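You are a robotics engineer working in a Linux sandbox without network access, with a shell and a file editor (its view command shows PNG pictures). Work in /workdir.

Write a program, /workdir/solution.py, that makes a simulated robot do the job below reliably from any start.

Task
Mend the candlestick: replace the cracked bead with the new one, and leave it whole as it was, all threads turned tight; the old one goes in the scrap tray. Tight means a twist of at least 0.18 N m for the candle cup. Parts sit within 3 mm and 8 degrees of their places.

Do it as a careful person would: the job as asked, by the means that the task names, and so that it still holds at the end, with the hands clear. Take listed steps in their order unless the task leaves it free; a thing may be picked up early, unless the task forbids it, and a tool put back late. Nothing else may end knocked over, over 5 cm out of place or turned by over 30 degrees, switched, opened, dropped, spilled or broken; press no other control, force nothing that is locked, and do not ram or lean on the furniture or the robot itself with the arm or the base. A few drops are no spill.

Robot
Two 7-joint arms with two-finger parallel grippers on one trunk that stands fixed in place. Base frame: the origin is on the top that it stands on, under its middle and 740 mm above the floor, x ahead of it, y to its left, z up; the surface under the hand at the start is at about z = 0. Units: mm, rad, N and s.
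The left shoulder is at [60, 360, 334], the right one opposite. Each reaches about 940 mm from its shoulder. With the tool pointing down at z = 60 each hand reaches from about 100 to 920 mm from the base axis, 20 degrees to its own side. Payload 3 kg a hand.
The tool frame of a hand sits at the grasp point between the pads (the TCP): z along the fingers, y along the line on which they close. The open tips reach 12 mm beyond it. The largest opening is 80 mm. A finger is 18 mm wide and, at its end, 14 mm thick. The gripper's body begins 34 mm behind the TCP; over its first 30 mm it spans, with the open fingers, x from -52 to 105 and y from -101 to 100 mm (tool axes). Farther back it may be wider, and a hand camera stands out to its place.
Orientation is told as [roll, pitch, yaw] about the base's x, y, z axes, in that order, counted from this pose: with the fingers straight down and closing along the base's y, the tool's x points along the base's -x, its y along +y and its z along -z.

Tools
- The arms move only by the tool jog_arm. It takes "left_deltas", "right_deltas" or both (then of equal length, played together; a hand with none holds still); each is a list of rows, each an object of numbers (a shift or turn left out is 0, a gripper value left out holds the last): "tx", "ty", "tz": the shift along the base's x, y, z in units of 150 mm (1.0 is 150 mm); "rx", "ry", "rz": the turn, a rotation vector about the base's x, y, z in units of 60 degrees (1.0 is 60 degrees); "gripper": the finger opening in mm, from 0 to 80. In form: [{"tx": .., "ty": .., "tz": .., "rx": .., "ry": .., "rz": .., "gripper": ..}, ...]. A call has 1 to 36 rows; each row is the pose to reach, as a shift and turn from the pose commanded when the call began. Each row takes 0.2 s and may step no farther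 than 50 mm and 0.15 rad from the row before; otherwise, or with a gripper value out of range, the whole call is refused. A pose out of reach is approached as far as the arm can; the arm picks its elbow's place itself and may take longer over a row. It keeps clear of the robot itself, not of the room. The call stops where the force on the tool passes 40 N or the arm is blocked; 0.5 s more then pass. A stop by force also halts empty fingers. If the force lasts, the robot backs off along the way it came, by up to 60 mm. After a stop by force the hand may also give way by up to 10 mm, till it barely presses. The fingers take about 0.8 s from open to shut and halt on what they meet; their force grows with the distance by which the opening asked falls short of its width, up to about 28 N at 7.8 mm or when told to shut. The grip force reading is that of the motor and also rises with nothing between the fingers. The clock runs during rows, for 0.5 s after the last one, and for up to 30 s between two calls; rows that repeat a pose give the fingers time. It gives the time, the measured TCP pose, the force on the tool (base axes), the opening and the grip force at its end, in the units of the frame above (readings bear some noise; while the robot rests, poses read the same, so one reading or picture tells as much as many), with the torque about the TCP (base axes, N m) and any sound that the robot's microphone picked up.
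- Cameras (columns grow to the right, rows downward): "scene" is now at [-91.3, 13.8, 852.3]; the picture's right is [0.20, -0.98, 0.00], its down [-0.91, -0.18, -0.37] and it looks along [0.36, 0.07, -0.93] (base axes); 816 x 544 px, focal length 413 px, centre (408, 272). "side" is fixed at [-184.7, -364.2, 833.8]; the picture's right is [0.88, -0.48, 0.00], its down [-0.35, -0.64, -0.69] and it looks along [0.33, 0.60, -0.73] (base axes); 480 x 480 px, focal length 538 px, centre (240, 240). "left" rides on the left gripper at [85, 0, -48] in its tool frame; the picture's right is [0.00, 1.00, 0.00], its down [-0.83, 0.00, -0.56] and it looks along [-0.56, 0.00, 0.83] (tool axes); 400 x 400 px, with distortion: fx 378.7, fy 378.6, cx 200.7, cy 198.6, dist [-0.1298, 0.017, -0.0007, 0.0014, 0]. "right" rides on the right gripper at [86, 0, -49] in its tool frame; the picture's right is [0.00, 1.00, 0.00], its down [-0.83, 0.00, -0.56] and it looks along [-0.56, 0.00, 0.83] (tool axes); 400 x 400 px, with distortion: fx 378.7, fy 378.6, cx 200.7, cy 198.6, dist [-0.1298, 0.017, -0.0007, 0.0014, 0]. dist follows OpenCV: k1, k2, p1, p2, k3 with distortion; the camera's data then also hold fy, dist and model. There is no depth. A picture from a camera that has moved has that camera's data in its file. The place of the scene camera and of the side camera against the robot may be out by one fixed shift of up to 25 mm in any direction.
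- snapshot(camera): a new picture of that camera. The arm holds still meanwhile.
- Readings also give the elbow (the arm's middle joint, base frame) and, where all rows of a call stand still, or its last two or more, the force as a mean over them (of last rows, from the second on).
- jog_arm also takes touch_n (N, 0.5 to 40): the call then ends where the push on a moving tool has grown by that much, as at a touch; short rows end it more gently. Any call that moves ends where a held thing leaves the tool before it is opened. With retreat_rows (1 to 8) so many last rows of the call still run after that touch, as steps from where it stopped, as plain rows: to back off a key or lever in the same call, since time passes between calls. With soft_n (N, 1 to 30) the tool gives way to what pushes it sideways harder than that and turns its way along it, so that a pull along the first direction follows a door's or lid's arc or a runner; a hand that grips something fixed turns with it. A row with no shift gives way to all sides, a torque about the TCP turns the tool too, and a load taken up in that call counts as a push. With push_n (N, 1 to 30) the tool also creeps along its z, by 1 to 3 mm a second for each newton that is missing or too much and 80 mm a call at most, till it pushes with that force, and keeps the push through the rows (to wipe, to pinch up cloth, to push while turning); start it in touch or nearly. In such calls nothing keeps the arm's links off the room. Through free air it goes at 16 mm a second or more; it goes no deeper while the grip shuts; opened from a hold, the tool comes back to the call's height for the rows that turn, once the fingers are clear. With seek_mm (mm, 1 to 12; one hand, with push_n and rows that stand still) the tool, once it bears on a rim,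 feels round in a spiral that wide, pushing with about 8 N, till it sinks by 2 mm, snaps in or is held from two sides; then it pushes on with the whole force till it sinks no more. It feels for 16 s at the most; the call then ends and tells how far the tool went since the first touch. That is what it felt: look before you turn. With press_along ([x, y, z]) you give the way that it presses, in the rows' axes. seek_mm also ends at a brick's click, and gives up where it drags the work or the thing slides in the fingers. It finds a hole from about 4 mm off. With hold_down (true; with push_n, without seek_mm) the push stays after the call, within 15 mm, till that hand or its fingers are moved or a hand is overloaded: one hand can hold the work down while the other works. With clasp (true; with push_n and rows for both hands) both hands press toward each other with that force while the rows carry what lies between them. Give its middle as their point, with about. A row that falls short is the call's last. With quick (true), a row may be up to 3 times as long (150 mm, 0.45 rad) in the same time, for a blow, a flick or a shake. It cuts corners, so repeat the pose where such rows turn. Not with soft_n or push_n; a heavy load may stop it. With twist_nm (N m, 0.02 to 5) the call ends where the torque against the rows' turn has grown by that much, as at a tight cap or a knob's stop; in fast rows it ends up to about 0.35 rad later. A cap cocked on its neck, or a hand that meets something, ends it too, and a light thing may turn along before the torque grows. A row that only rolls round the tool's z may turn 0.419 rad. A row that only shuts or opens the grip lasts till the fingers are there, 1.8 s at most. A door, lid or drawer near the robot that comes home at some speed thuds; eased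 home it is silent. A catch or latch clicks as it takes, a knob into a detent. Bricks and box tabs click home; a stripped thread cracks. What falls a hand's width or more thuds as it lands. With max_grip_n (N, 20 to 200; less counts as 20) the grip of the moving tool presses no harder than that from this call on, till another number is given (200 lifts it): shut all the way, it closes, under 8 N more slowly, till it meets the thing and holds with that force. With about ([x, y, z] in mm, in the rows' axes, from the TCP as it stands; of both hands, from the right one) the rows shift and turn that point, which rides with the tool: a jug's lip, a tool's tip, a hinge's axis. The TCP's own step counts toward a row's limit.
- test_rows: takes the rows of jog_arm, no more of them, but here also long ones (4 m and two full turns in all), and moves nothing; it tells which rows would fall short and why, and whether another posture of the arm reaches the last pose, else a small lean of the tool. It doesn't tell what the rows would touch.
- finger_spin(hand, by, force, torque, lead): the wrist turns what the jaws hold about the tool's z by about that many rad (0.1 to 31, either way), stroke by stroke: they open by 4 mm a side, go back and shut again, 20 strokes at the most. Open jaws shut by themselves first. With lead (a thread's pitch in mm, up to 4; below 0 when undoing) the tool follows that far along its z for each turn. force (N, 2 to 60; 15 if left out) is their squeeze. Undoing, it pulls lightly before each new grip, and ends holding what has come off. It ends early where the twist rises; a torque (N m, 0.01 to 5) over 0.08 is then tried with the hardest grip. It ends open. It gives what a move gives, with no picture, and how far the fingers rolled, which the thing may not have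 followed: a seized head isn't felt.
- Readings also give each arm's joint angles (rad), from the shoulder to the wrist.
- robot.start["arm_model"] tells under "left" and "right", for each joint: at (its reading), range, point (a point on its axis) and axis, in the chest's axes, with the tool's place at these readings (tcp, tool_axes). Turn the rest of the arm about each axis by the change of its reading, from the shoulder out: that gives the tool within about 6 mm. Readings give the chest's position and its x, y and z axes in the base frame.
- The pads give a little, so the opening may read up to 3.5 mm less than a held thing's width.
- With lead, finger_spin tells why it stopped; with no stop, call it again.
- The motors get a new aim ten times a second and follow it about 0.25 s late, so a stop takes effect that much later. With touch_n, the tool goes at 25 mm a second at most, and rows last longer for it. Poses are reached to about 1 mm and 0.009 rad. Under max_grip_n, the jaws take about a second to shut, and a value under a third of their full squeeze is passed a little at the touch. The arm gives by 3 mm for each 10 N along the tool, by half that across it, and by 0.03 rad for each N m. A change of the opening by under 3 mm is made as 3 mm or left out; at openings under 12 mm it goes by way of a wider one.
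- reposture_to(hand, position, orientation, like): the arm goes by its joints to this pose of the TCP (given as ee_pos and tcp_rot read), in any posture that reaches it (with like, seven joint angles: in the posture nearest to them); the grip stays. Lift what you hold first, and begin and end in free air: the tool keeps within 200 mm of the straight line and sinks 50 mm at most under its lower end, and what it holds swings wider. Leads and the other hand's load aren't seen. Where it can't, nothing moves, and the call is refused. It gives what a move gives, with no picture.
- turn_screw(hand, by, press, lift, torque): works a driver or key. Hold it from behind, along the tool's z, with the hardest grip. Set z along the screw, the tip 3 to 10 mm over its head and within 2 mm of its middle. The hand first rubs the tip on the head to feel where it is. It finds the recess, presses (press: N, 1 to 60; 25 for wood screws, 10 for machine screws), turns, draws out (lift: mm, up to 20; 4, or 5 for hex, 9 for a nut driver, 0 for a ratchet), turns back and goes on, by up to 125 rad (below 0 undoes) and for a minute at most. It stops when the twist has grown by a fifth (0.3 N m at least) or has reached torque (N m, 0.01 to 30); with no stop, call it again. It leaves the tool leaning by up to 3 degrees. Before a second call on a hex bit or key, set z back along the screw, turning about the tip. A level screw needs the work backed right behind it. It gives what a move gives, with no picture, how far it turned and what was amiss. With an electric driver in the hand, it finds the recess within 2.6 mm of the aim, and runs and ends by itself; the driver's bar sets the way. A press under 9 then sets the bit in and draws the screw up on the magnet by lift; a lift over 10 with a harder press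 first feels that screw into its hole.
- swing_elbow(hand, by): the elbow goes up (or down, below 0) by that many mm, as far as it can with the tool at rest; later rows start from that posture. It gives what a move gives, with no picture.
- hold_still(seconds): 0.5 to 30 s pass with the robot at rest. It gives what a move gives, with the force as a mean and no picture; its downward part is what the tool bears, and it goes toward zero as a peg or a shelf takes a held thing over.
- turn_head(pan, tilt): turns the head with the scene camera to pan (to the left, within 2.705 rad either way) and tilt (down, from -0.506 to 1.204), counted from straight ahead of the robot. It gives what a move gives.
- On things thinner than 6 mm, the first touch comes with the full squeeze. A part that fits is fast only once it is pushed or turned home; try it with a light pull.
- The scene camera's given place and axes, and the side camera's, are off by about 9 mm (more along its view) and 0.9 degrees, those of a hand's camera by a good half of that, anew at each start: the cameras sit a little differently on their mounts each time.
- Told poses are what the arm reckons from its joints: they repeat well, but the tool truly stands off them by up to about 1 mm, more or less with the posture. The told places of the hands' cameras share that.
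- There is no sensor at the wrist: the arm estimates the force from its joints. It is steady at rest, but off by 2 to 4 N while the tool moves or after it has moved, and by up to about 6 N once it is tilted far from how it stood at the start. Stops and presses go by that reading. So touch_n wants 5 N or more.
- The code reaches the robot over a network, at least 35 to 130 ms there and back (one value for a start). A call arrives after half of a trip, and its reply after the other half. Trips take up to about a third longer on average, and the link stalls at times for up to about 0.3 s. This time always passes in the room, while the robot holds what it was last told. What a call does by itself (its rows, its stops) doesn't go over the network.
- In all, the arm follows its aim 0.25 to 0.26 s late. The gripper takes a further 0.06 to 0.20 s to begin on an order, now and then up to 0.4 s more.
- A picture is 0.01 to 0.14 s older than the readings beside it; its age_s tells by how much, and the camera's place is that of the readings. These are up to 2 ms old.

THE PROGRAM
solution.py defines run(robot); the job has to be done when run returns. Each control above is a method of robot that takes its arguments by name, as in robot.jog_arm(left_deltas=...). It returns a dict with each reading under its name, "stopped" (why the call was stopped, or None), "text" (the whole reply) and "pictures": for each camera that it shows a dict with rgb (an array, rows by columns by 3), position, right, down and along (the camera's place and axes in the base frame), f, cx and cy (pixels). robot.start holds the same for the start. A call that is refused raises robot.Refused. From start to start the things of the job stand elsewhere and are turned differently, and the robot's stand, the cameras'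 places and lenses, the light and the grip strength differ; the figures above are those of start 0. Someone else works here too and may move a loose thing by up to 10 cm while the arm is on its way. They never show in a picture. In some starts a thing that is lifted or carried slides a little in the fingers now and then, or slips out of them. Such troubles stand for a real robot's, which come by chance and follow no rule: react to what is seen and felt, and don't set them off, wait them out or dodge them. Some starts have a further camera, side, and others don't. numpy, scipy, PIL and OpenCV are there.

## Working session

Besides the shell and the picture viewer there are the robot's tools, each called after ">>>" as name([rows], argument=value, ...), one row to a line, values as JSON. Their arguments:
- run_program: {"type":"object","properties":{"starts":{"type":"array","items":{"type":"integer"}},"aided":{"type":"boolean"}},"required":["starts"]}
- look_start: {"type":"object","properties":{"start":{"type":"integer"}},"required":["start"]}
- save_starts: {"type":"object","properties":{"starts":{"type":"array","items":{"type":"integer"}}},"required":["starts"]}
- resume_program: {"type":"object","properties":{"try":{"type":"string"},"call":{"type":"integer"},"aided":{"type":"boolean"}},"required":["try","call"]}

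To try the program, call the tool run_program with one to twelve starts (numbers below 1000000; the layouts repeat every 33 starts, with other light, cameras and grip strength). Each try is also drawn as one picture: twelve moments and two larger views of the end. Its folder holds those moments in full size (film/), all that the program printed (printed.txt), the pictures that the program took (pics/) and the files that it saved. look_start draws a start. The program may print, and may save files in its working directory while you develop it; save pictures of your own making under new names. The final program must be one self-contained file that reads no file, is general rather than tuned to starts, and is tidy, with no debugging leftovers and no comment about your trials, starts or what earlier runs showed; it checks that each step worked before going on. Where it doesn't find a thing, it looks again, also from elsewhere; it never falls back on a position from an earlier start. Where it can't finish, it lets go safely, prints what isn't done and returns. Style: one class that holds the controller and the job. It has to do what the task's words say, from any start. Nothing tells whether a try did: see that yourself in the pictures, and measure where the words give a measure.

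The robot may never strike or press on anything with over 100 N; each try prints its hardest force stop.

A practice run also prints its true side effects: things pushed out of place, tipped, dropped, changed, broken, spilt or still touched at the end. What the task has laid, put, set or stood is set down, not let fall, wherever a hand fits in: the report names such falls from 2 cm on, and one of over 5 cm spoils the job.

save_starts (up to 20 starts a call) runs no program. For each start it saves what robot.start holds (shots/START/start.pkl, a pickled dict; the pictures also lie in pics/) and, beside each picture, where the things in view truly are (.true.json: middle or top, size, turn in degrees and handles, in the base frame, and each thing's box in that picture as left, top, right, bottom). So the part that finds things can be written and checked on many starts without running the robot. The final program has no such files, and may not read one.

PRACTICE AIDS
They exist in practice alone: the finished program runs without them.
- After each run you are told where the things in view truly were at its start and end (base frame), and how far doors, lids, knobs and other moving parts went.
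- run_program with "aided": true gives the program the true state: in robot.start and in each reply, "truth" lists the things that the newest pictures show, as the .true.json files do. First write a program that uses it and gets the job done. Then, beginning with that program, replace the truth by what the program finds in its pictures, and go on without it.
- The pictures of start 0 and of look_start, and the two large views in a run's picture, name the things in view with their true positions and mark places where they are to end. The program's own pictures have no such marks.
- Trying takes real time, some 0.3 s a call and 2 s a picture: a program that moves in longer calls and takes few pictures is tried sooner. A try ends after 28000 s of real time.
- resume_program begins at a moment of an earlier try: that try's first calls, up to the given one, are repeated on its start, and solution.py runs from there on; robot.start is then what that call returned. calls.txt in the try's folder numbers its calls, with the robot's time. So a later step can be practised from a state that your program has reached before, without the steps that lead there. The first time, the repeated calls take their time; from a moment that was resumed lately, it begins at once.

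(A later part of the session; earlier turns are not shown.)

```bash
cd /workdir; cat src/*.py > solution.py; cp solution.py solution_plain53.py; cp -r src src_ctx11; awk 'length>120' solution.py | wc -l; python3 -c "import ast;ast.parse(open('solution.py').read())"; python3 -m pyflakes solution.py 2>&1 | head; grep -n "open(\|pickle\|truth\|print(" solution.py; cat src/c_see.py
```

```text
0
python3.13: No module named pyflakes
1498:            print(f"Trouble: {trouble}.")
1523:        print(f"Not done: {'; '.join(undone)}." if undone else "The candlestick is mended.")

    # ------------------------------------------------------------------ pictures

    @staticmethod
    def frame(axis):
        """The shortest turn that takes the vertical to axis."""
        pivot = np.cross(UP, axis) + [1e-9, 0, 0]
        angle = math.atan2(np.linalg.norm(pivot), axis[2])
        return Rotation.from_rotvec(pivot / np.linalg.norm(pivot) * angle).as_matrix()

    @staticmethod
    def ring(radius, height, count=16):
        angles = np.arange(count) * 2 * np.pi / count
        return np.stack([radius * np.cos(angles), radius * np.sin(angles), np.full(count, height)], 1)

    @staticmethod
    def grid(centre, radius, step):
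        """A column of level points around centre."""
        ticks = np.arange(-radius, radius + step / 2, step)
        return centre + np.stack(np.meshgrid(ticks, ticks, [0]), -1).reshape(-1, 1, 3)

    def view(self, camera=None):
        """Take a picture and prepare it for the search of colours and edges."""
        camera = camera or self.hand
        view = dict(self.robot.snapshot(camera=camera)["pictures"][camera], camera=camera, likeness={})
        view["axes"] = np.array([view["right"], view["down"], view["along"]], float).T
        view["rgb"] = np.asarray(view["rgb"], np.float32)
        soft = cv2.GaussianBlur(view["rgb"], (0, 0), 1.0) + 6
        view["light"] = soft.mean(2)
        chroma = np.log(soft[..., [0, 2]] / soft[..., 1:2])
        if camera not in self.cast:
            self.learn_cast(camera, self.sample(chroma, self.project(view, self.grid(MIDDLE, 170, 8)))[:, 0])
        view["chroma"] = (chroma - self.cast.get(camera, 0)).astype(np.float32)
        view["blinds"] = []
        if camera in HANDS:
            (place, turn), gap = self.pose(), self.reading("opening") / 2
            finger = np.array([(x, gap + y, z) for x in (-11, 11) for y, z in ((0, 13), (16, 13), (0, -34), (30, -34))])
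            view["blinds"] = [place + (finger * [1, side, 1]) @ turn.T for side in (-1, 1)]
        return view

    def learn_cast(self, camera, colours):
        """Tell a camera's colour cast from colours that are mostly the table's; zeros stand for those unseen."""
        table, colours = TABLE_COLOUR, colours[colours.any(1)]
        for spread in (0.3, 0.12, 0.12):
            alike = colours[np.linalg.norm(colours - table, axis=1) < spread]
            if len(alike) < 150:
                return
            table = np.median(alike, 0)
        self.cast[camera] = table - TABLE_COLOUR

    def likeness(self, view, name):
        """How much each pixel looks like the colour of a thing, from 0 to 1."""
        if name == "dark":
            return np.log(view["light"]) / -0.45
        if name == "ground":
            return np.maximum(self.likeness(view, "table"), self.likeness(view, "tray"))
        if name not in view["likeness"]:
            a, b, spread = (np.array(value, np.float32) for value in COLOURS[name])
            along = ((view["chroma"] - a) @ (b - a) / ((b - a) @ (b - a))).clip(0, 1)
            off = view["chroma"] - a - along[..., None] * (b - a)
            view["likeness"][name] = np.exp(-(off ** 2).sum(2) / (2 * spread ** 2))
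        return view["likeness"][name]

    def eye(self, view):
        """A camera's place and axes, with what has been learnt about its mount."""
        mount = self.mount[view["camera"]]
        return view["position"] + view["axes"] @ mount[:3], view["axes"] @ Rotation.from_rotvec(mount[3:]).as_matrix()

    def project(self, view, points):
        """The pixels at which a picture shows points."""
        place, axes = self.eye(view)
        local = (points - place) @ axes
        x, y = (np.clip(local[..., k] / local[..., 2].clip(10, None), -1.3, 1.3) for k in (0, 1))
        k1, k2, p1, p2, k3 = view.get("dist", (0, 0, 0, 0, 0))
        r = x * x + y * y
        gain = 1 + r * (k1 + r * (k2 + r * k3))
        x, y = x * gain + 2 * p1 * x * y + p2 * (r + 2 * x * x), y * gain + p1 * (r + 2 * y * y) + 2 * p2 * x * y
        return np.stack([view["f"] * x + view["cx"], view.get("fy", view["f"]) * y + view["cy"]], -1)

    def ahead(self, view, points):
        """Which points lie in front of the camera."""
        place, axes = self.eye(view)
        return (points - place) @ axes[:, 2] > 20

    @staticmethod
    def sample(image, pixels):
        """An image's values at a table of pixels; zero outside."""
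        return cv2.remap(image, pixels.astype(np.float32), None, cv2.INTER_LINEAR)

    def stack_bodies(self, place, stack):
        """The candlestick with these parts on it, as (name, middle, axes) for each body."""
        bodies = [("foot", place, np.eye(3))] + [(name, place + PARTS[name]["seat"] * UP, np.eye(3)) for name in stack]
        return bodies + ([] if "cup" in stack else [("rod " + stack[-1], place, np.eye(3))])

    @staticmethod
    def pieces(name):
        """The convex pieces of a body; "rod" with a part's name is the bare rod above that part."""
        if not name.startswith("rod"):
            return SHAPES[name]
        under = PARTS[name.split()[1]]
        return [[(3, under["seat"] + under["height"] / 2), (3, ROD_TOP - 0.8), (2.2, ROD_TOP)]]

    def outlines(self, view, bodies, others=()):
        """The visible outlines of bodies, which others may hide, and a mask of all that they cover.

        Each outline is (index of the body, points in its frame, normals in the picture, colour inside).
        """
        eye = self.eye(view)[0]
        solids = [(np.linalg.norm(middle + axes[:, 2] * np.mean(piece, 0)[1] - eye), index, piece)
                  for index, (name, middle, axes) in enumerate([*bodies, *others]) if self.ahead(view, middle)
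                  for piece in self.pieces(name)]
        solids += [(0, None, blind) for blind in view["blinds"]]
        covered = np.zeros(view["light"].shape, np.uint8)
        found = []

        def add(index, loop, colour, low=-np.inf, high=np.inf):
            pixels = self.project(view, middle + loop @ axes.T)
            length = np.r_[0, np.linalg.norm(np.roll(pixels, -1, 0) - pixels, axis=1).clip(1e-6).cumsum()]
            steps = np.linspace(0, length[-1], int(np.clip(length[-1] / 5, 16, 90)), endpoint=False)
            points, before, after = (
                np.stack([np.interp(steps + d, length[:-1], c, period=length[-1]) for c in loop.T], 1)
                for d in (0, -1.5, 1.5))
            at, before, after = (self.project(view, middle + p @ axes.T) for p in (points, before, after))
            normals = (after - before)[:, ::-1] * [1, -1]
            normals *= np.sign(((at - at.mean(0)) * normals).sum()) / (np.linalg.norm(normals, axis=1)[:, None] + 1e-9)
            seen = ((at > 2) & (at < np.array(covered.shape[::-1]) - 3)).all(1)
            seen &= (self.sample(covered, at[None])[0] == 0) & (points[:, 2] > low + 0.1) & (points[:, 2] < high - 0.1)
            if seen.any():
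                found.append((index, points[seen], normals[seen], colour))

        for _, index, piece in sorted(solids, key=first):
            if index is None:
                hull = cv2.convexHull(self.project(view, piece).astype(np.float32))[:, 0]
            else:
                name, middle, axes = [*bodies, *others][index]
                surface = np.concatenate([self.ring(radius, height, 64) for radius, height in piece])
                pixels = self.project(view, middle + surface @ axes.T).astype(np.float32)
                corners = cv2.convexHull(pixels, returnPoints=False)[:, 0]
                hull = pixels[corners]
                lowest, last = piece == self.pieces(name)[0], piece == self.pieces(name)[-1]
                joints = -np.inf if lowest else piece[0][1], np.inf if last else piece[-1][1]
                if index < len(bodies) and np.ptp(hull, axis=0).min() > 1:
                    colour = name if name in COLOURS else "dark" if name == "foot" else None
                    add(index, surface[corners], colour, *joints)
                    for radius, height, inside, steep in RINGS.get(name.split()[0], ()) * last:
                        sight = (eye - middle) @ axes - height * UP
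                        if sight[2] * np.sign(height) > steep * np.linalg.norm(sight):
                            add(index, self.ring(radius, height, 64), inside)
            cv2.fillConvexPoly(covered, hull.round().astype(np.int32), 255)
            cv2.polylines(covered, [hull.round().astype(np.int32)], True, 255, 3)
        return found, covered

    def edges(self, view, pixels, normals, colour, reach):
        """The best edge within reach of each pixel along its normal: how far out, and whether it is clear."""
        steps = np.arange(-reach - 4, reach + 4.01, 0.5)
        rays = pixels[:, None] + steps[:, None] * normals[:, None]
        aside = normals[:, None, ::-1] * [1, -1]
        profile = np.mean([self.sample(view["rgb"], rays + aside * d) for d in (-1.2, 0, 1.2)], 0)
        profile = 255 * (profile / 255) ** 2
        slope = profile[:, 7:-5] - profile[:, 5:-7] + 0.6 * (profile[:, 8:-4] - profile[:, 4:-8])
        strength = np.linalg.norm(slope, axis=2)
        merit = strength / (2 * profile[:, 6:-6].mean(2) + 25) * np.exp(-0.3 * (steps[6:-6] / reach) ** 2)
        if colour in ("dark", "bright"):
            merit *= (slope.sum(2) > 0) == (colour == "dark")
        elif colour:
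            like = self.sample(self.likeness(view, colour), rays)
            merit *= (0.35 + like[:, :-12]) * (1.2 - like[:, 12:])
        inside = ((rays > 1) & (rays < np.array(view["light"].shape[::-1]) - 2)).all(2)
        merit *= inside[:, 4:-8] & inside[:, 8:-4]
        peaks = (strength[:, 1:-1] >= strength[:, :-2]) & (strength[:, 1:-1] > strength[:, 2:])
        rows, best = np.arange(len(pixels)), (merit[:, 1:-1] * peaks).argmax(1) + 1
        a, b, c = (strength[rows, best + d] for d in (-1, 0, 1))
        offset = steps[best + 6] + 0.25 * (c - a) / np.maximum(2 * b - a - c, 1e-6)
        return offset, peaks[rows, best - 1] & (merit[rows, best] > 0.05)

    def fit(self, views, build, spread, reaches=(7, 4, 2.5), others=()):
        """Fit the bodies that build(values) gives to the edges in views.

        spread tells how far each value may lie from zero. Gives the values, for each body the share
        of its outline that was found in its place, and a merit by which to compare fits.
        """
        values = np.zeros(len(spread))
        for reach in reaches:
            bodies, marks = build(values), []
            for view in views:
                for index, points, normals, colour in self.outlines(view, bodies, others)[0]:
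                    pixels = self.project(view, bodies[index][1] + points @ bodies[index][2].T)
                    offset, clear = self.edges(view, pixels, normals, colour, reach)
                    marks.append((view, index, points, normals, (pixels * normals).sum(1) + offset, clear))

            def misses(values):
                bodies = build(values)
                return [(self.project(view, bodies[index][1] + points @ bodies[index][2].T) * normals).sum(1) - edge
                        for view, index, points, normals, edge, _ in marks]

            def errors(values):
                off = np.concatenate([[]] + [miss[mark[-1]] for miss, mark in zip(misses(values), marks)])
                scale = reach / 4
                return np.r_[np.sign(off) * scale * np.sqrt(np.log1p((off / scale) ** 2)), values / spread]

            values = least_squares(errors, values, x_scale=spread, max_nfev=15).x
        sought, found = np.zeros((2, len(build(values))))
        for miss, mark in zip(misses(values), marks):
            sought[mark[1]] += len(miss)
            found[mark[1]] += (mark[-1] & (abs(miss) < 1.4)).sum()
        return values, found / sought.clip(8), (found - 0.4 * sought).sum()

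    def bodies(self, but=None):
        """The candlestick, the loose parts and the held one as they are known, except but."""
        found = [(name, centre, self.frame(axis)) for name, (centre, axis) in self.loose.items() if name != but]
        if self.stick is not None and but != "stick":
            found += self.stack_bodies(self.stick, self.stack)
        if self.held and but != self.held[0]:
            (name, centre, axis), (place, turn) = self.held, self.pose()
            found.append((name, place + turn @ centre, self.frame(turn @ axis)))
        return found

    def probes(self, name):
        """Sets of a colour, points about a thing's place that show it, and points that don't."""
        ring = self.ring
        if name == "stick":
            radius, height, seat = itemgetter("radius", "height", "seat")(PARTS[self.stack[-1]])
            return [("dark", ring(45, 17), ring(60, 0)), ("table", ring(62, 0), ring(10, 51)),
                    (self.stack[-1], ring(0.75 * radius, seat + 0.3 * height), ring(40, seat))]
        if name == "tray":
            edge = ring(2, 0, 24) + [0, 0, 1]
            edge[:, :2] /= abs(edge[:, :2]).max(1, keepdims=True)
            inner, outer = (edge * [TRAY[0] + d, TRAY[1] + d, 18] for d in (-6, 8))
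            return [("tray", inner, outer), ("table", outer, inner)]
        if name == "leaflet":
            length, depth, height = LEAFLET
            edge = [(u, 0) for u in np.linspace(-1, 1, 12)] + [(u, v) for u in (-1, 1) for v in (0.1, 0.2, 0.3, 0.4)]
            inner = np.array([(u * (length - 9), depth * (v - 0.96), height * (v + 0.04)) for u, v in edge])
            outer = np.array([(u * (length + 12), depth * (v - 1) - (0 if v else 12), height * v) for u, v in edge])
            return [("paper", inner, outer), ("table", outer, inner)]
        radius = PARTS[name]["radius"]
        inner, outer = np.r_[ring(0.72 * radius, 0, 12), ring(0.45 * radius, 0, 6)], ring(34, 0)
        return [(name, inner, outer), ("ground", outer, inner)]

    def locate(self, view, name, centre, radius):
        """Search a picture for a thing within radius of centre: its rough place, yaw and score."""
        free = (self.outlines(view, [], self.bodies(name))[1] == 0).astype(np.float32)
        if name in PARTS and self.leaflet is not None:
            ticks = np.linspace(-1, 1, 15)
            tent = np.array([(u, v, 1 - abs(v)) for u in ticks for v in ticks]) * LEAFLET
            tent = tent @ self.spin(2, self.leaflet[2]).T + [*self.leaflet[:2], 0]
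            pixels = self.project(view, tent[self.ahead(view, tent)])
            if len(pixels):
                cv2.fillConvexPoly(free, cv2.convexHull(pixels.round().astype(np.int32)), 0)
        probes = [(np.dstack([self.likeness(view, colour) * free, free]), *sides)
                  for colour, *sides in self.probes(name)]
        yaws = {"tray": YAWS[:12], "leaflet": np.arange(-8, 9) * 0.08 - np.pi / 2}.get(name, np.zeros(1))
        step = {"tray": 9, "leaflet": 12}.get(name, max(3, radius / 80))
        for fine in (False, True):
            places, scores = self.grid(centre, radius, step), []
            for yaw in yaws:
                score = np.ones(len(places))
                for thing, blank in self.blanks:
                    score *= (thing != name) | (np.linalg.norm(places[:, 0, :2] - blank[:2], axis=1) > 25)
                for image, *sides in probes:
                    inner, outer = (self.sample(image, self.project(view, places + side @ self.spin(2, yaw).T)).mean(1)
                                    for side in sides)
                    contrast = inner[:, 0] / (inner[:, 1] + 1e-6) - outer[:, 0] / (outer[:, 1] + 1e-6)
                    in_view = np.minimum(inner[:, 1], outer[:, 1])
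                    score = score * contrast.clip(0, 1.2) * (2.5 * in_view - 0.5).clip(0, 1)
                scores.append(score ** (1 / len(probes)))
            scores = np.array(scores)
            row, best = np.unravel_index(scores.argmax(), scores.shape)
            if fine:
                weight = (scores - 0.95 * scores.max()).clip(0) + 1e-12
                return weight.sum(0) @ places[:, 0] / weight.sum(), weight.sum(1) @ yaws / weight.sum(), scores.max()
            centre, radius, step = places[best, 0], 2 * step, step / 4
            yaws = yaws[row] + (np.arange(-4, 5) * (yaws[1] - yaws[0]) / 4 if len(yaws) > 1 else np.zeros(1))
```

>>> run_program(starts=[220,221,222,223,224,225,226,227,228,229,230,231])

```text
start 220: the program ran to its end; ended at 607 s after 379 calls; force stops 0; side effects: none; picture: runs/053_start220/film.png
truly, at the start (base frame, mm): candlestick foot middle [204.0, 142.0, 81.0], turned -123.0 degrees; large bead middle [204.0, 142.0, 51.0], turned -123.0 degrees; bead middle [231.0, -48.0, 18.0], turned 5.0 degrees; flat bead middle [204.0, 142.0, 117.0], turned -123.0 degrees; small bead middle [204.0, 142.0, 140.0], turned -123.0 degrees; candle cup middle [204.0, 142.0, 173.0], turned -123.0 degrees; cracked bead middle [204.0, 142.0, 90.0], turned -123.0 degrees; scrap tray top [225.0, -161.0, 4.0], turned -111.0 degrees; candlestick leaflet middle [482.0, 95.0, 133.0], turned -80.0 degrees; scrap tray middle [225.0, -161.0, 12.0], turned -111.0 degrees
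truly, at the end (base frame, mm): candlestick foot middle [211.0, 148.0, 81.0], turned -153.0 degrees; large bead middle [211.0, 148.0, 51.0], turned -153.0 degrees; bead middle [211.0, 147.0, 90.0], turned -40.0 degrees; flat bead middle [211.0, 148.0, 117.0], turned -138.0 degrees; small bead middle [211.0, 147.0, 140.0], turned -146.0 degrees; candle cup middle [211.0, 148.0, 173.0], turned 133.0 degrees; cracked bead middle [224.0, -161.0, 22.0], turned -107.0 degrees; scrap tray top [225.0, -161.0, 4.0], turned -111.0 degrees
The candlestick is mended.

start 221: the program ran to its end; ended at 850 s after 456 calls; force stops 0; side effects: none; picture: runs/053_start221/film.png
truly, at the start (base frame, mm): candlestick foot middle [194.0, 147.0, 81.0], turned -162.0 degrees; large bead middle [194.0, 147.0, 51.0], turned -162.0 degrees; bead middle [166.0, -47.0, 18.0], turned 137.0 degrees; flat bead middle [194.0, 147.0, 117.0], turned -162.0 degrees; small bead middle [194.0, 147.0, 140.0], turned -162.0 degrees; candle cup middle [194.0, 147.0, 173.0], turned -162.0 degrees; cracked bead middle [194.0, 147.0, 90.0], turned -162.0 degrees; scrap tray top [101.0, -177.0, 4.0], turned -121.0 degrees; candlestick leaflet middle [426.0, 146.0, 133.0], turned -98.0 degrees
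truly, at the end (base frame, mm): candlestick foot middle [194.0, 147.0, 81.0], turned -162.0 degrees; large bead middle [194.0, 147.0, 51.0], turned -162.0 degrees; bead middle [194.0, 147.0, 90.0], turned 77.0 degrees; flat bead middle [194.0, 147.0, 118.0], turned -103.0 degrees; small bead middle [194.0, 147.0, 140.0], turned -164.0 degrees; candle cup middle [175.0, -480.0, 12.0], turned -84.0 degrees; cracked bead middle [103.0, -176.0, 22.0], turned 139.0 degrees; scrap tray top [101.0, -177.0, 4.0], turned -121.0 degrees
Trouble: the candle cup isn't where it was.
Trouble: the right arm has no clear way there.
Trouble: the left arm has no clear way there.
Trouble: the right arm has no clear way there.
Trouble: the left arm has no clear way there.
Trouble: the left arm has no clear way there.
Trouble: the left arm has no clear way there.
Trouble: the right arm has no clear way there.
Trouble: the left arm has no clear way there.
Trouble: the right arm has no clear way there.
Trouble: the left arm has no clear way there.
Trouble: the right arm has no clear way there.
Trouble: the left arm has no clear way there.
Trouble: the right arm has no clear way there.
Trouble: the left arm has no clear way there.
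Trouble: the right arm has no clear way there.
Trouble: the left arm has no clear way there.
Trouble: the right arm has no clear way there.
Trouble: the left arm has no clear way there.
Trouble: the right arm has no clear way there.
Trouble: the left arm has no clear way there.
Trouble: the right arm has no clear way there.
Trouble: the left arm has no clear way there.
Trouble: the right arm has no clear way there.
Trouble: the left arm has no clear way there.
Trouble: the right arm has no clear way there.
Trouble: the left arm has no clear way there.
Trouble: the right arm has no clear way there.
Trouble: the left arm has no clear way there.
Trouble: the right arm has no clear way there.
Not done: the candle cup isn't on the rod; the cup isn't tight.

start 222: the program ran to its end; ended at 557 s after 343 calls; force stops 0; side effects: none; picture: runs/053_start222/film.png
truly, at the start (base frame, mm): candlestick foot middle [109.0, 109.0, 81.0], turned -21.0 degrees; large bead middle [109.0, 109.0, 51.0], turned -21.0 degrees; bead middle [239.0, 66.0, 18.0], turned 79.0 degrees; flat bead middle [109.0, 109.0, 117.0], turned -21.0 degrees; small bead middle [109.0, 109.0, 140.0], turned -21.0 degrees; candle cup middle [109.0, 109.0, 173.0], turned -21.0 degrees; cracked bead middle [109.0, 109.0, 90.0], turned -21.0 degrees; scrap tray top [152.0, -147.0, 4.0], turned -82.0 degrees; candlestick leaflet middle [404.0, 1.0, 133.0], turned -88.0 degrees
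truly, at the end (base frame, mm): candlestick foot middle [103.0, 114.0, 81.0], turned -33.0 degrees; large bead middle [103.0, 114.0, 51.0], turned -33.0 degrees; bead middle [103.0, 114.0, 90.0], turned -54.0 degrees; flat bead middle [102.0, 114.0, 117.0], turned -48.0 degrees; small bead middle [102.0, 114.0, 140.0], turned -22.0 degrees; candle cup middle [103.0, 114.0, 173.0], turned 147.0 degrees; cracked bead middle [155.0, -145.0, 22.0], turned 10.0 degrees; scrap tray top [152.0, -147.0, 4.0], turned -82.0 degrees
The candlestick is mended.

start 223: the program ran to its end; ended at 567 s after 342 calls; force stops 0; side effects: none; picture: runs/053_start223/film.png
truly, at the start (base frame, mm): candlestick foot middle [226.0, 109.0, 81.0], turned -94.0 degrees; large bead middle [226.0, 109.0, 51.0], turned -94.0 degrees; bead middle [89.0, -62.0, 18.0], turned 156.0 degrees; flat bead middle [226.0, 109.0, 117.0], turned -94.0 degrees; small bead middle [226.0, 109.0, 140.0], turned -94.0 degrees; candle cup middle [226.0, 109.0, 173.0], turned -94.0 degrees; cracked bead middle [226.0, 109.0, 90.0], turned -94.0 degrees; scrap tray top [199.0, -67.0, 4.0], turned 105.0 degrees; candlestick leaflet middle [462.0, 164.0, 133.0], turned -84.0 degrees
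truly, at the end (base frame, mm): candlestick foot middle [228.0, 119.0, 81.0], turned -107.0 degrees; large bead middle [228.0, 119.0, 51.0], turned -107.0 degrees; bead middle [228.0, 120.0, 90.0], turned 78.0 degrees; flat bead middle [228.0, 120.0, 117.0], turned -92.0 degrees; small bead middle [228.0, 119.0, 140.0], turned 152.0 degrees; candle cup middle [228.0, 119.0, 173.0], turned -126.0 degrees; cracked bead middle [199.0, -68.0, 22.0], turned -14.0 degrees; scrap tray top [199.0, -67.0, 4.0], turned 105.0 degrees
The candlestick is mended.

start 224: the program ran to its end; ended at 645 s after 392 calls; force stops 1, the hardest at 40 N; side effects: none; picture: runs/053_start224/film.png
truly, at the start (base frame, mm): candlestick foot middle [266.0, 6.0, 81.0], turned -63.0 degrees; large bead middle [266.0, 6.0, 51.0], turned -63.0 degrees; bead middle [133.0, -25.0, 18.0], turned 178.0 degrees; flat bead middle [266.0, 6.0, 117.0], turned -63.0 degrees; small bead middle [266.0, 6.0, 140.0], turned -63.0 degrees; candle cup middle [266.0, 6.0, 173.0], turned -63.0 degrees; cracked bead middle [266.0, 6.0, 90.0], turned -63.0 degrees; scrap tray top [74.0, -167.0, 4.0], turned -69.0 degrees; candlestick leaflet middle [481.0, 13.0, 133.0], turned -87.0 degrees
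truly, at the end (base frame, mm): candlestick foot middle [270.0, 3.0, 81.0], turned -71.0 degrees; large bead middle [270.0, 3.0, 51.0], turned -71.0 degrees; bead middle [269.0, 3.0, 90.0], turned 154.0 degrees; flat bead middle [269.0, 3.0, 117.0], turned -119.0 degrees; small bead middle [269.0, 3.0, 140.0], turned -66.0 degrees; candle cup middle [270.0, 3.0, 173.0], turned -4.0 degrees; cracked bead middle [72.0, -166.0, 22.0], turned 74.0 degrees; scrap tray top [74.0, -167.0, 4.0], turned -69.0 degrees
Trouble: the views of the candlestick don't agree.
Trouble: the arm was stopped on its way: stopped (left hand): the held thing left the tool; the commanded pose is now the measured one.
The candlestick is mended.

start 225: the program ran to its end; ended at 546 s after 341 calls; force stops 0; side effects: none; picture: runs/053_start225/film.png
truly, at the start (base frame, mm): candlestick foot middle [18.0, -173.0, 81.0], turned 92.0 degrees; large bead middle [18.0, -173.0, 51.0], turned 92.0 degrees; bead middle [108.0, -75.0, 18.0], turned -42.0 degrees; flat bead middle [18.0, -173.0, 117.0], turned 92.0 degrees; small bead middle [18.0, -173.0, 140.0], turned 92.0 degrees; candle cup middle [18.0, -173.0, 173.0], turned 92.0 degrees; cracked bead middle [18.0, -173.0, 90.0], turned 92.0 degrees; scrap tray top [157.0, 52.0, 4.0], turned 109.0 degrees
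truly, at the end (base frame, mm): candlestick foot middle [14.0, -176.0, 81.0], turned 90.0 degrees; large bead middle [14.0, -176.0, 51.0], turned 90.0 degrees; bead middle [14.0, -176.0, 90.0], turned -48.0 degrees; flat bead middle [14.0, -177.0, 117.0], turned 91.0 degrees; small bead middle [13.0, -176.0, 140.0], turned 106.0 degrees; candle cup middle [14.0, -176.0, 173.0], turned -152.0 degrees; cracked bead middle [156.0, 50.0, 22.0], turned 77.0 degrees; scrap tray top [157.0, 52.0, 4.0], turned 109.0 degrees
The candlestick is mended.

start 226: the program ran to its end; ended at 534 s after 328 calls; force stops 0; side effects: none; picture: runs/053_start226/film.png
truly, at the start (base frame, mm): candlestick foot middle [257.0, 18.0, 81.0], turned -109.0 degrees; large bead middle [257.0, 18.0, 51.0], turned -109.0 degrees; bead middle [67.0, -121.0, 18.0], turned -68.0 degrees; flat bead middle [257.0, 18.0, 117.0], turned -109.0 degrees; small bead middle [257.0, 18.0, 140.0], turned -109.0 degrees; candle cup middle [257.0, 18.0, 173.0], turned -109.0 degrees; cracked bead middle [257.0, 18.0, 90.0], turned -109.0 degrees; scrap tray top [226.0, -152.0, 4.0], turned -178.0 degrees; candlestick leaflet middle [464.0, 16.0, 133.0], turned -84.0 degrees; scrap tray middle [226.0, -152.0, 12.0], turned -178.0 degrees
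truly, at the end (base frame, mm): candlestick foot middle [258.0, 22.0, 81.0], turned -118.0 degrees; large bead middle [258.0, 22.0, 51.0], turned -118.0 degrees; bead middle [259.0, 22.0, 90.0], turned 42.0 degrees; flat bead middle [258.0, 22.0, 117.0], turned -102.0 degrees; small bead middle [259.0, 22.0, 140.0], turned -118.0 degrees; candle cup middle [258.0, 22.0, 173.0], turned -57.0 degrees; cracked bead middle [227.0, -151.0, 22.0], turned 72.0 degrees; scrap tray top [226.0, -152.0, 4.0], turned -178.0 degrees
The candlestick is mended.

start 227: the program ran to its end; ended at 560 s after 336 calls; force stops 0; side effects: none; picture: runs/053_start227/film.png
truly, at the start (base frame, mm): candlestick foot middle [127.0, 44.0, 81.0], turned -98.0 degrees; large bead middle [127.0, 44.0, 51.0], turned -98.0 degrees; bead middle [160.0, -84.0, 18.0], turned 99.0 degrees; flat bead middle [127.0, 44.0, 117.0], turned -98.0 degrees; small bead middle [127.0, 44.0, 140.0], turned -98.0 degrees; candle cup middle [127.0, 44.0, 173.0], turned -98.0 degrees; cracked bead middle [127.0, 44.0, 90.0], turned -98.0 degrees; scrap tray top [80.0, -191.0, 4.0], turned -98.0 degrees; candlestick leaflet middle [447.0, 148.0, 133.0], turned -83.0 degrees
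truly, at the end (base frame, mm): candlestick foot middle [130.0, 57.0, 81.0], turned -119.0 degrees; large bead middle [130.0, 57.0, 51.0], turned -119.0 degrees; bead middle [129.0, 57.0, 90.0], turned 105.0 degrees; flat bead middle [129.0, 57.0, 117.0], turned -149.0 degrees; small bead middle [129.0, 57.0, 140.0], turned -88.0 degrees; candle cup middle [130.0, 57.0, 173.0], turned -165.0 degrees; cracked bead middle [85.0, -190.0, 22.0], turned -95.0 degrees; scrap tray top [80.0, -191.0, 4.0], turned -98.0 degrees
The candlestick is mended.

start 228: the program ran to its end; ended at 582 s after 346 calls; force stops 0; side effects: none; picture: runs/053_start228/film.png
truly, at the start (base frame, mm): candlestick foot middle [195.0, 108.0, 81.0], turned -124.0 degrees; large bead middle [195.0, 108.0, 51.0], turned -124.0 degrees; bead middle [11.0, -120.0, 18.0], turned -49.0 degrees; flat bead middle [195.0, 108.0, 117.0], turned -124.0 degrees; small bead middle [195.0, 108.0, 140.0], turned -124.0 degrees; candle cup middle [195.0, 108.0, 173.0], turned -124.0 degrees; cracked bead middle [195.0, 108.0, 90.0], turned -124.0 degrees; scrap tray top [197.0, -53.0, 4.0], turned 2.0 degrees; candlestick leaflet middle [403.0, -97.0, 133.0], turned -86.0 degrees; scrap tray middle [197.0, -53.0, 12.0], turned 2.0 degrees
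truly, at the end (base frame, mm): candlestick foot middle [194.0, 117.0, 81.0], turned -132.0 degrees; large bead middle [194.0, 117.0, 51.0], turned -132.0 degrees; bead middle [193.0, 117.0, 90.0], turned 27.0 degrees; flat bead middle [194.0, 117.0, 117.0], turned -147.0 degrees; small bead middle [194.0, 117.0, 140.0], turned -136.0 degrees; candle cup middle [194.0, 117.0, 173.0], turned 49.0 degrees; cracked bead middle [197.0, -54.0, 22.0], turned 77.0 degrees; scrap tray top [197.0, -53.0, 4.0], turned 2.0 degrees
The candlestick is mended.

start 229: the program ran to its end; ended at 550 s after 347 calls; force stops 0; side effects: none; picture: runs/053_start229/film.png
truly, at the start (base frame, mm): candlestick foot middle [79.0, 165.0, 81.0], turned -83.0 degrees; large bead middle [79.0, 165.0, 51.0], turned -83.0 degrees; bead middle [210.0, 39.0, 18.0], turned 114.0 degrees; flat bead middle [79.0, 165.0, 117.0], turned -83.0 degrees; small bead middle [79.0, 165.0, 140.0], turned -83.0 degrees; candle cup middle [79.0, 165.0, 173.0], turned -83.0 degrees; cracked bead middle [79.0, 165.0, 90.0], turned -83.0 degrees; scrap tray top [176.0, -115.0, 4.0], turned 58.0 degrees; candlestick leaflet middle [437.0, 3.0, 133.0], turned -85.0 degrees
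truly, at the end (base frame, mm): candlestick foot middle [76.0, 174.0, 81.0], turned -101.0 degrees; large bead middle [76.0, 175.0, 51.0], turned -101.0 degrees; bead middle [76.0, 175.0, 90.0], turned -27.0 degrees; flat bead middle [76.0, 175.0, 117.0], turned -100.0 degrees; small bead middle [76.0, 174.0, 140.0], turned -100.0 degrees; candle cup middle [76.0, 174.0, 173.0], turned -28.0 degrees; cracked bead middle [174.0, -114.0, 22.0], turned -80.0 degrees; scrap tray top [176.0, -115.0, 4.0], turned 58.0 degrees
The candlestick is mended.

start 230: the program ran to its end; ended at 597 s after 361 calls; force stops 0; side effects: none; picture: runs/053_start230/film.png
truly, at the start (base frame, mm): candlestick foot middle [164.0, 113.0, 81.0], turned -89.0 degrees; large bead middle [164.0, 113.0, 51.0], turned -89.0 degrees; bead middle [212.0, -8.0, 18.0], turned -33.0 degrees; flat bead middle [164.0, 113.0, 117.0], turned -89.0 degrees; small bead middle [164.0, 113.0, 140.0], turned -89.0 degrees; candle cup middle [164.0, 113.0, 173.0], turned -89.0 degrees; cracked bead middle [164.0, 113.0, 90.0], turned -89.0 degrees; scrap tray top [46.0, -164.0, 4.0], turned -79.0 degrees; candlestick leaflet middle [458.0, 183.0, 133.0], turned -105.0 degrees
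truly, at the end (base frame, mm): candlestick foot middle [166.0, 112.0, 81.0], turned -99.0 degrees; large bead middle [166.0, 112.0, 51.0], turned -99.0 degrees; bead middle [166.0, 112.0, 90.0], turned 137.0 degrees; flat bead middle [166.0, 112.0, 117.0], turned -103.0 degrees; small bead middle [166.0, 112.0, 140.0], turned -121.0 degrees; candle cup middle [166.0, 112.0, 173.0], turned -158.0 degrees; cracked bead middle [45.0, -164.0, 22.0], turned -104.0 degrees; scrap tray top [46.0, -164.0, 4.0], turned -79.0 degrees; candlestick leaflet middle [458.0, 183.0, 133.0], turned -105.0 degrees
The candlestick is mended.

start 231: the program ran to its end; ended at 565 s after 352 calls; force stops 0; side effects: none; picture: runs/053_start231/film.png
truly, at the start (base frame, mm): candlestick foot middle [265.0, 124.0, 81.0], turned -122.0 degrees; large bead middle [265.0, 124.0, 51.0], turned -122.0 degrees; bead middle [84.0, 128.0, 18.0], turned 9.0 degrees; flat bead middle [265.0, 124.0, 117.0], turned -122.0 degrees; small bead middle [265.0, 124.0, 140.0], turned -122.0 degrees; candle cup middle [265.0, 124.0, 173.0], turned -122.0 degrees; cracked bead middle [265.0, 124.0, 90.0], turned -122.0 degrees; scrap tray top [172.0, -121.0, 4.0], turned 148.0 degrees; candlestick leaflet middle [471.0, 207.0, 133.0], turned -96.0 degrees
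truly, at the end (base frame, mm): candlestick foot middle [265.0, 131.0, 81.0], turned -136.0 degrees; large bead middle [265.0, 131.0, 51.0], turned -136.0 degrees; bead middle [264.0, 130.0, 90.0], turned 84.0 degrees; flat bead middle [265.0, 130.0, 117.0], turned -121.0 degrees; small bead middle [264.0, 130.0, 140.0], turned -145.0 degrees; candle cup middle [265.0, 131.0, 173.0], turned -154.0 degrees; cracked bead middle [171.0, -122.0, 22.0], turned 120.0 degrees; scrap tray top [172.0, -121.0, 4.0], turned 148.0 degrees; candlestick leaflet middle [471.0, 207.0, 133.0], turned -96.0 degrees
The candlestick is mended.
```

View /workdir/runs/053_start221/film.png

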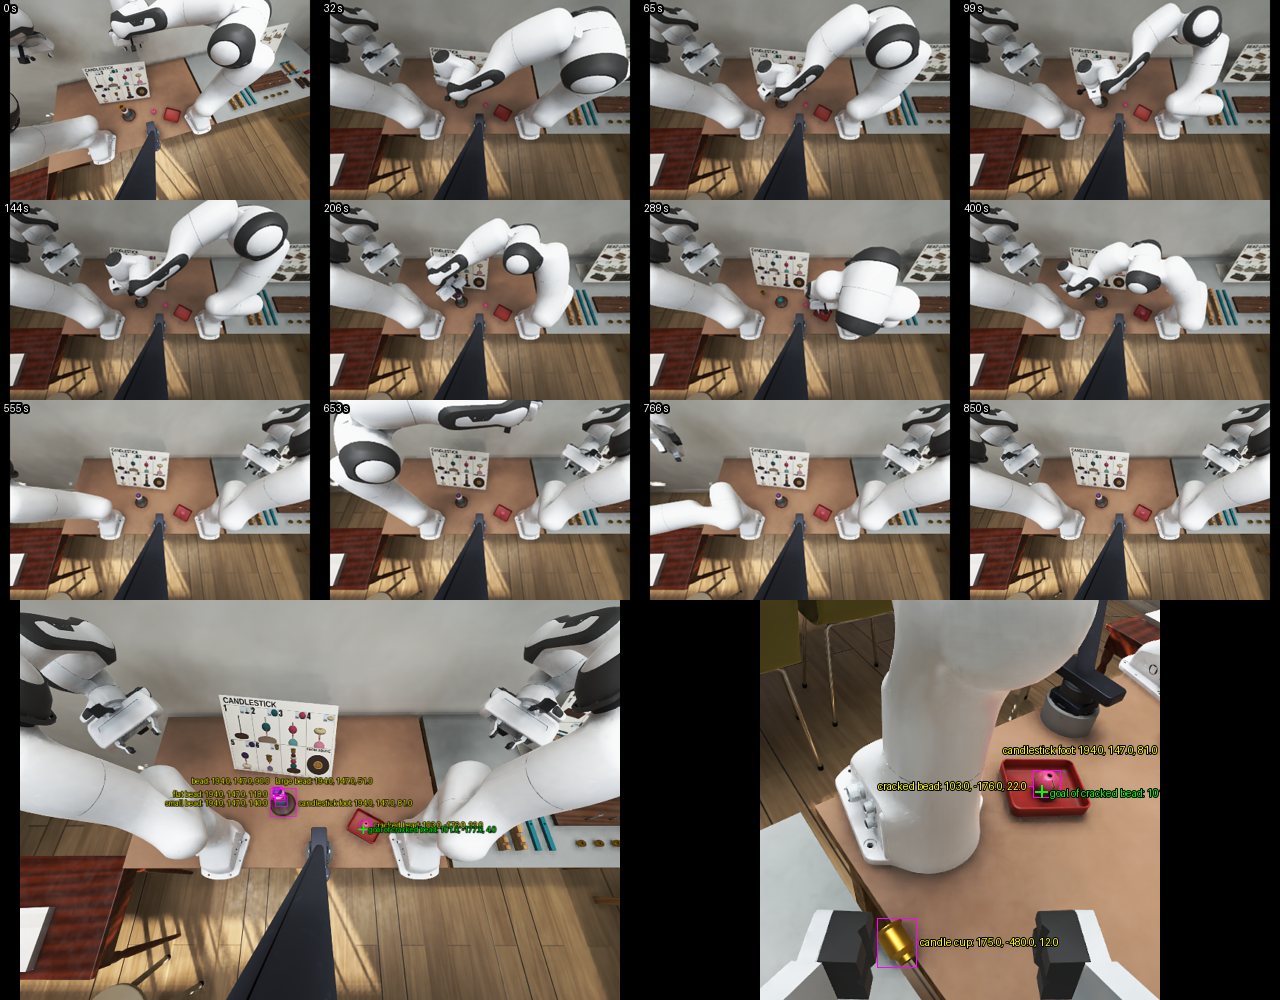

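```bash
cd /workdir; ls runs/053_start221 runs/053_start221/pics | head -90; grep -c "" runs/053_start221/calls.txt; sed -n '285,345p' runs/053_start221/calls.txt | cut -c1-200; cat dev/pics.py
```

```text
runs/053_start221:
calls.txt
film
film.png
pics
printed.txt
solution.py

runs/053_start221/pics:
000_left.json
000_left.png
000_right.json
000_right.png
000_scene.json
000_scene.png
000_side.json
000_side.png
008_scene.json
008_scene.png
016_right.json
016_right.png
018_right.json
018_right.png
022_right.json
022_right.png
024_right.json
024_right.png
028_right.json
028_right.png
039_right.json
039_right.png
052_right.json
052_right.png
065_right.json
065_right.png
078_right.json
078_right.png
091_right.json
091_right.png
103_right.json
103_right.png
115_right.json
115_right.png
124_right.json
124_right.png
131_right.json
131_right.png
138_right.json
138_right.png
140_right.json
140_right.png
151_right.json
151_right.png
158_right.json
158_right.png
164_right.json
164_right.png
175_right.json
175_right.png
181_right.json
181_right.png
187_right.json
187_right.png
198_right.json
198_right.png
200_right.json
200_right.png
207_right.json
207_right.png
211_right.json
211_right.png
215_right.json
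215_right.png
226_right.json
226_right.png
234_right.json
234_right.png
239_right.json
239_right.png
251_right.json
251_right.png
259_right.json
259_right.png
265_right.json
265_right.png
276_right.json
276_right.png
283_right.json
283_right.png
286_right.json
455
285 464.8 s snapshot
286 467.3 s reposture_to
287 467.4 s snapshot
288 470.1 s reposture_to
289 472.3 s reposture_to
290 472.4 s snapshot
291 475.5 s reposture_to
292 477.9 s reposture_to
293 480.3 s reposture_to
294 480.4 s snapshot
295 483.2 s reposture_to
296 485.2 s reposture_to
297 487.7 s reposture_to
298 489.5 s reposture_to
299 491.6 s reposture_to
300 493.8 s reposture_to
301 493.9 s snapshot
302 496.2 s reposture_to
303 498.3 s reposture_to
304 498.4 s snapshot
305 500.1 s reposture_to
306 501.4 s reposture_to
307 502.9 s reposture_to
308 503.0 s snapshot
309 504.6 s reposture_to
310 506.0 s reposture_to
311 507.6 s reposture_to
312 509.0 s reposture_to
313 509.1 s snapshot
314 516.5 s reposture_to
315 518.0 s reposture_to
316 519.6 s reposture_to
317 521.3 s reposture_to
318 522.9 s reposture_to
319 524.2 s reposture_to
320 524.3 s snapshot
321 528.1 s reposture_to
322 528.2 s snapshot
323 534.5 s reposture_to
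324 536.6 s reposture_to
325 538.0 s reposture_to
326 540.2 s reposture_to
327 541.8 s reposture_to
328 543.3 s reposture_to
329 545.7 s reposture_to
330 547.3 s reposture_to
331 548.3 s reposture_to
332 555.0 s reposture_to
333 557.1 s reposture_to
334 559.2 s reposture_to
335 561.3 s reposture_to
336 563.0 s reposture_to
337 564.8 s reposture_to
338 566.6 s reposture_to
339 568.4 s reposture_to
340 570.6 s reposture_to
341 570.7 s snapshot
342 579.3 s jog_arm
343 585.7 s jog_arm
344 592.0 s jog_arm
345 598.8 s jog_arm
import sys,cv2,numpy as np,glob
run=sys.argv[1]; ims=[]
for k in sys.argv[2:]:
    f=glob.glob(f'/workdir/runs/{run}/pics/{int(k):03d}_*.png')[0]; im=cv2.imread(f)
    if im.shape[1]>500: im=im[100:500,208:608]
    im=cv2.resize(im,(400,400)); cv2.putText(im,k,(5,20),0,.7,(0,255,255),2); ims.append(im)
ims+=[ims[0]*0]*(-len(ims)%4); cv2.imwrite('/workdir/view/m.png',np.vstack([np.hstack(ims[i:i+4]) for i in range(0,len(ims),4)]))
```

```bash
cd /workdir; ls runs/053_start221/pics | grep png | tr '\n' ' '; sed -n '255,286p' runs/053_start221/calls.txt | cut -c1-200; python3 dev/pics.py 053_start221 131 138 140 200 259 265 276 283 286 288 291 295
```

```text
000_left.png 000_right.png 000_scene.png 000_side.png 008_scene.png 016_right.png 018_right.png 022_right.png 024_right.png 028_right.png 039_right.png 052_right.png 065_right.png 078_right.png 091_right.png 103_right.png 115_right.png 124_right.png 131_right.png 138_right.png 140_right.png 151_right.png 158_right.png 164_right.png 175_right.png 181_right.png 187_right.png 198_right.png 200_right.png 207_right.png 211_right.png 215_right.png 226_right.png 234_right.png 239_right.png 251_right.png 259_right.png 265_right.png 276_right.png 283_right.png 286_right.png 294_right.png 298_right.png 305_right.png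 308_right.png 309_right.png 313_scene.png 317_right.png 319_right.png 321_right.png 324_right.png 327_right.png 329_right.png 333_right.png 337_right.png 344_left.png 348_left.png 352_left.png 357_left.png 365_left.png 367_left.png 387_left.png 418_left.png 436_left.png 451_left.png 471_left.png 489_left.png 255 417.9 s reposture_to
256 419.4 s reposture_to
257 419.5 s snapshot
258 423.5 s jog_arm
259 424.5 s jog_arm
260 426.0 s jog_arm
261 427.2 s jog_arm
262 428.6 s jog_arm
263 428.7 s snapshot
264 434.9 s reposture_to
265 436.7 s reposture_to
266 436.8 s snapshot
267 438.3 s snapshot
268 441.4 s reposture_to
269 443.4 s reposture_to
270 444.8 s reposture_to
271 444.9 s snapshot
272 448.5 s reposture_to
273 450.2 s reposture_to
274 451.5 s reposture_to
275 451.6 s snapshot
276 453.9 s reposture_to
277 454.0 s snapshot
278 456.7 s reposture_to
279 456.8 s snapshot
280 459.4 s reposture_to
281 461.8 s reposture_to
282 461.8 s snapshot
283 463.4 s reposture_to
284 464.8 s reposture_to
285 464.8 s snapshot
286 467.3 s reposture_toTraceback (most recent call last):
  File "/workdir/dev/pics.py", line 4, in <module>
    f=glob.glob(f'/workdir/runs/{run}/pics/{int(k):03d}_*.png')[0]; im=cv2.imread(f)
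      ~~~~~~~~~~~~~~~~~~~~~~~~~~~~~~~~~~~~~~~~~~~~~~~~~~~~~~~~~^^^
IndexError: list index out of range
```

```bash
cd /workdir; python3 dev/pics.py 053_start221 131 138 140 276 283 286 294 298 305 308 309 313
```

```text
(no output)
```

View /workdir/view/m.png

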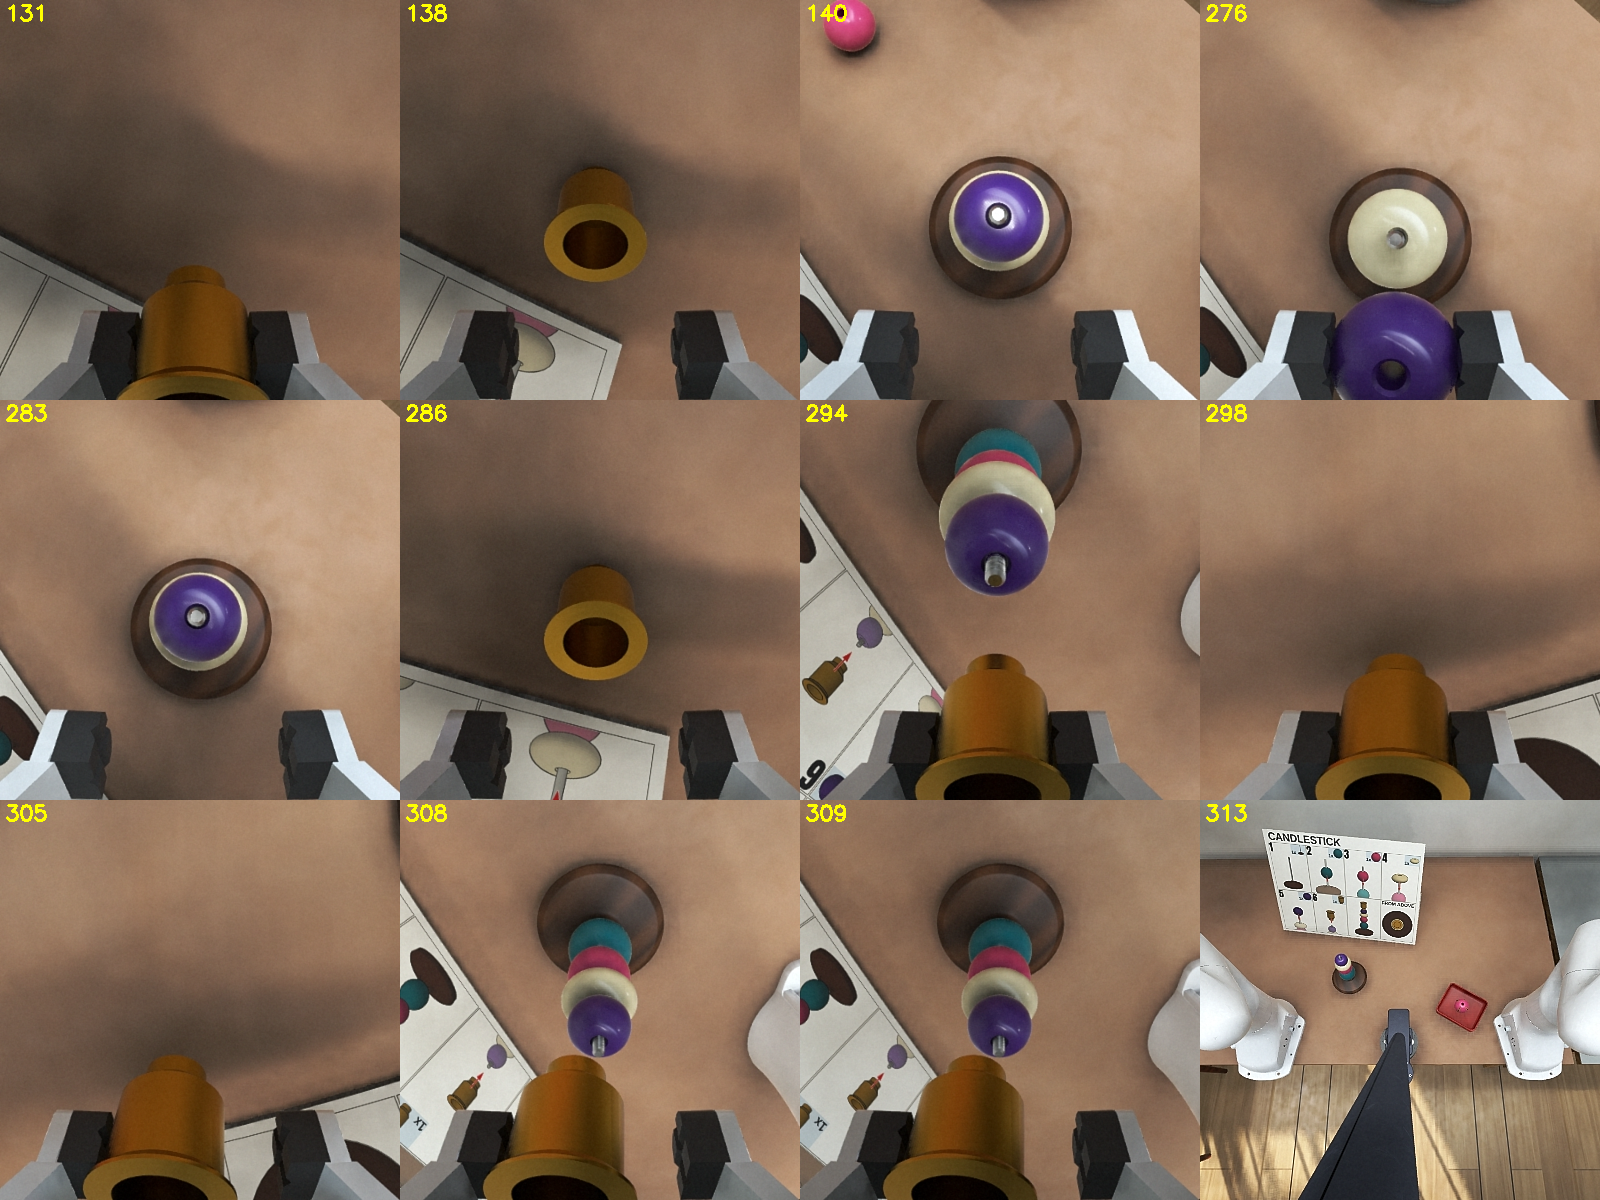

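```bash
cd /workdir; cat exp/stub.py; cat exp/p13.py; ls exp; sed -n '236,264p' runs/053_start221/calls.txt; python3 - <<'E'
import cv2,numpy as np
ims=[cv2.resize(cv2.imread(f'/workdir/runs/053_start221/pics/{k}_right.png')[230:400,50:350],None,fx=2.6,fy=2.6,interpolation=cv2.INTER_CUBIC) for k in ('131','294','298','305')]
cv2.imwrite('/workdir/view/m.png',np.vstack([np.hstack(ims[:2]),np.hstack(ims[2:])]))
E
```

```text
def run(robot):
    s = robot.start
    for k, v in s.items():
        if k.startswith("right_") or k in ("stopped", "clock"):
            print(k, v)
    print(s.get("truth"))
    r = robot.snapshot(camera="right")
    print(r.get("truth"))
    r = robot.hold_still(seconds=1)
    print(r["text"][:900])


def prepare(m):
    def only():
        m.survey(); m.calibrate()
        ways, span = m.strokes(-0.9)
        turn = m.aim(YAWS[m.enter(ways)], 0.0)
        m.seize("cup", m.sight_stick(m.view()), UP, turn)
        m.held = None
        m.roll(-0.9, 0.06)
        m.let_go()
        m.stand_by()
    m.run = only
cast.pkl
e1.py
e2.py
p10.py
p11.py
p12.py
p13.py
p5.py
p6.py
p7.py
p8.py
p9.py
stub.py
236 388.4 s snapshot
237 390.6 s jog_arm
238 391.4 s jog_arm
239 393.6 s jog_arm
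240 395.4 s jog_arm
241 396.4 s jog_arm
242 397.8 s jog_arm
243 397.9 s snapshot
244 400.3 s reposture_to
245 400.3 s snapshot
246 402.4 s jog_arm
247 403.1 s jog_arm
248 405.8 s jog_arm
249 407.0 s jog_arm
250 408.8 s jog_arm
251 410.4 s reposture_to
252 411.8 s reposture_to
253 411.8 s snapshot
254 416.4 s reposture_to
255 417.9 s reposture_to
256 419.4 s reposture_to
257 419.5 s snapshot
258 423.5 s jog_arm
259 424.5 s jog_arm
260 426.0 s jog_arm
261 427.2 s jog_arm
262 428.6 s jog_arm
263 428.7 s snapshot
264 434.9 s reposture_to
```

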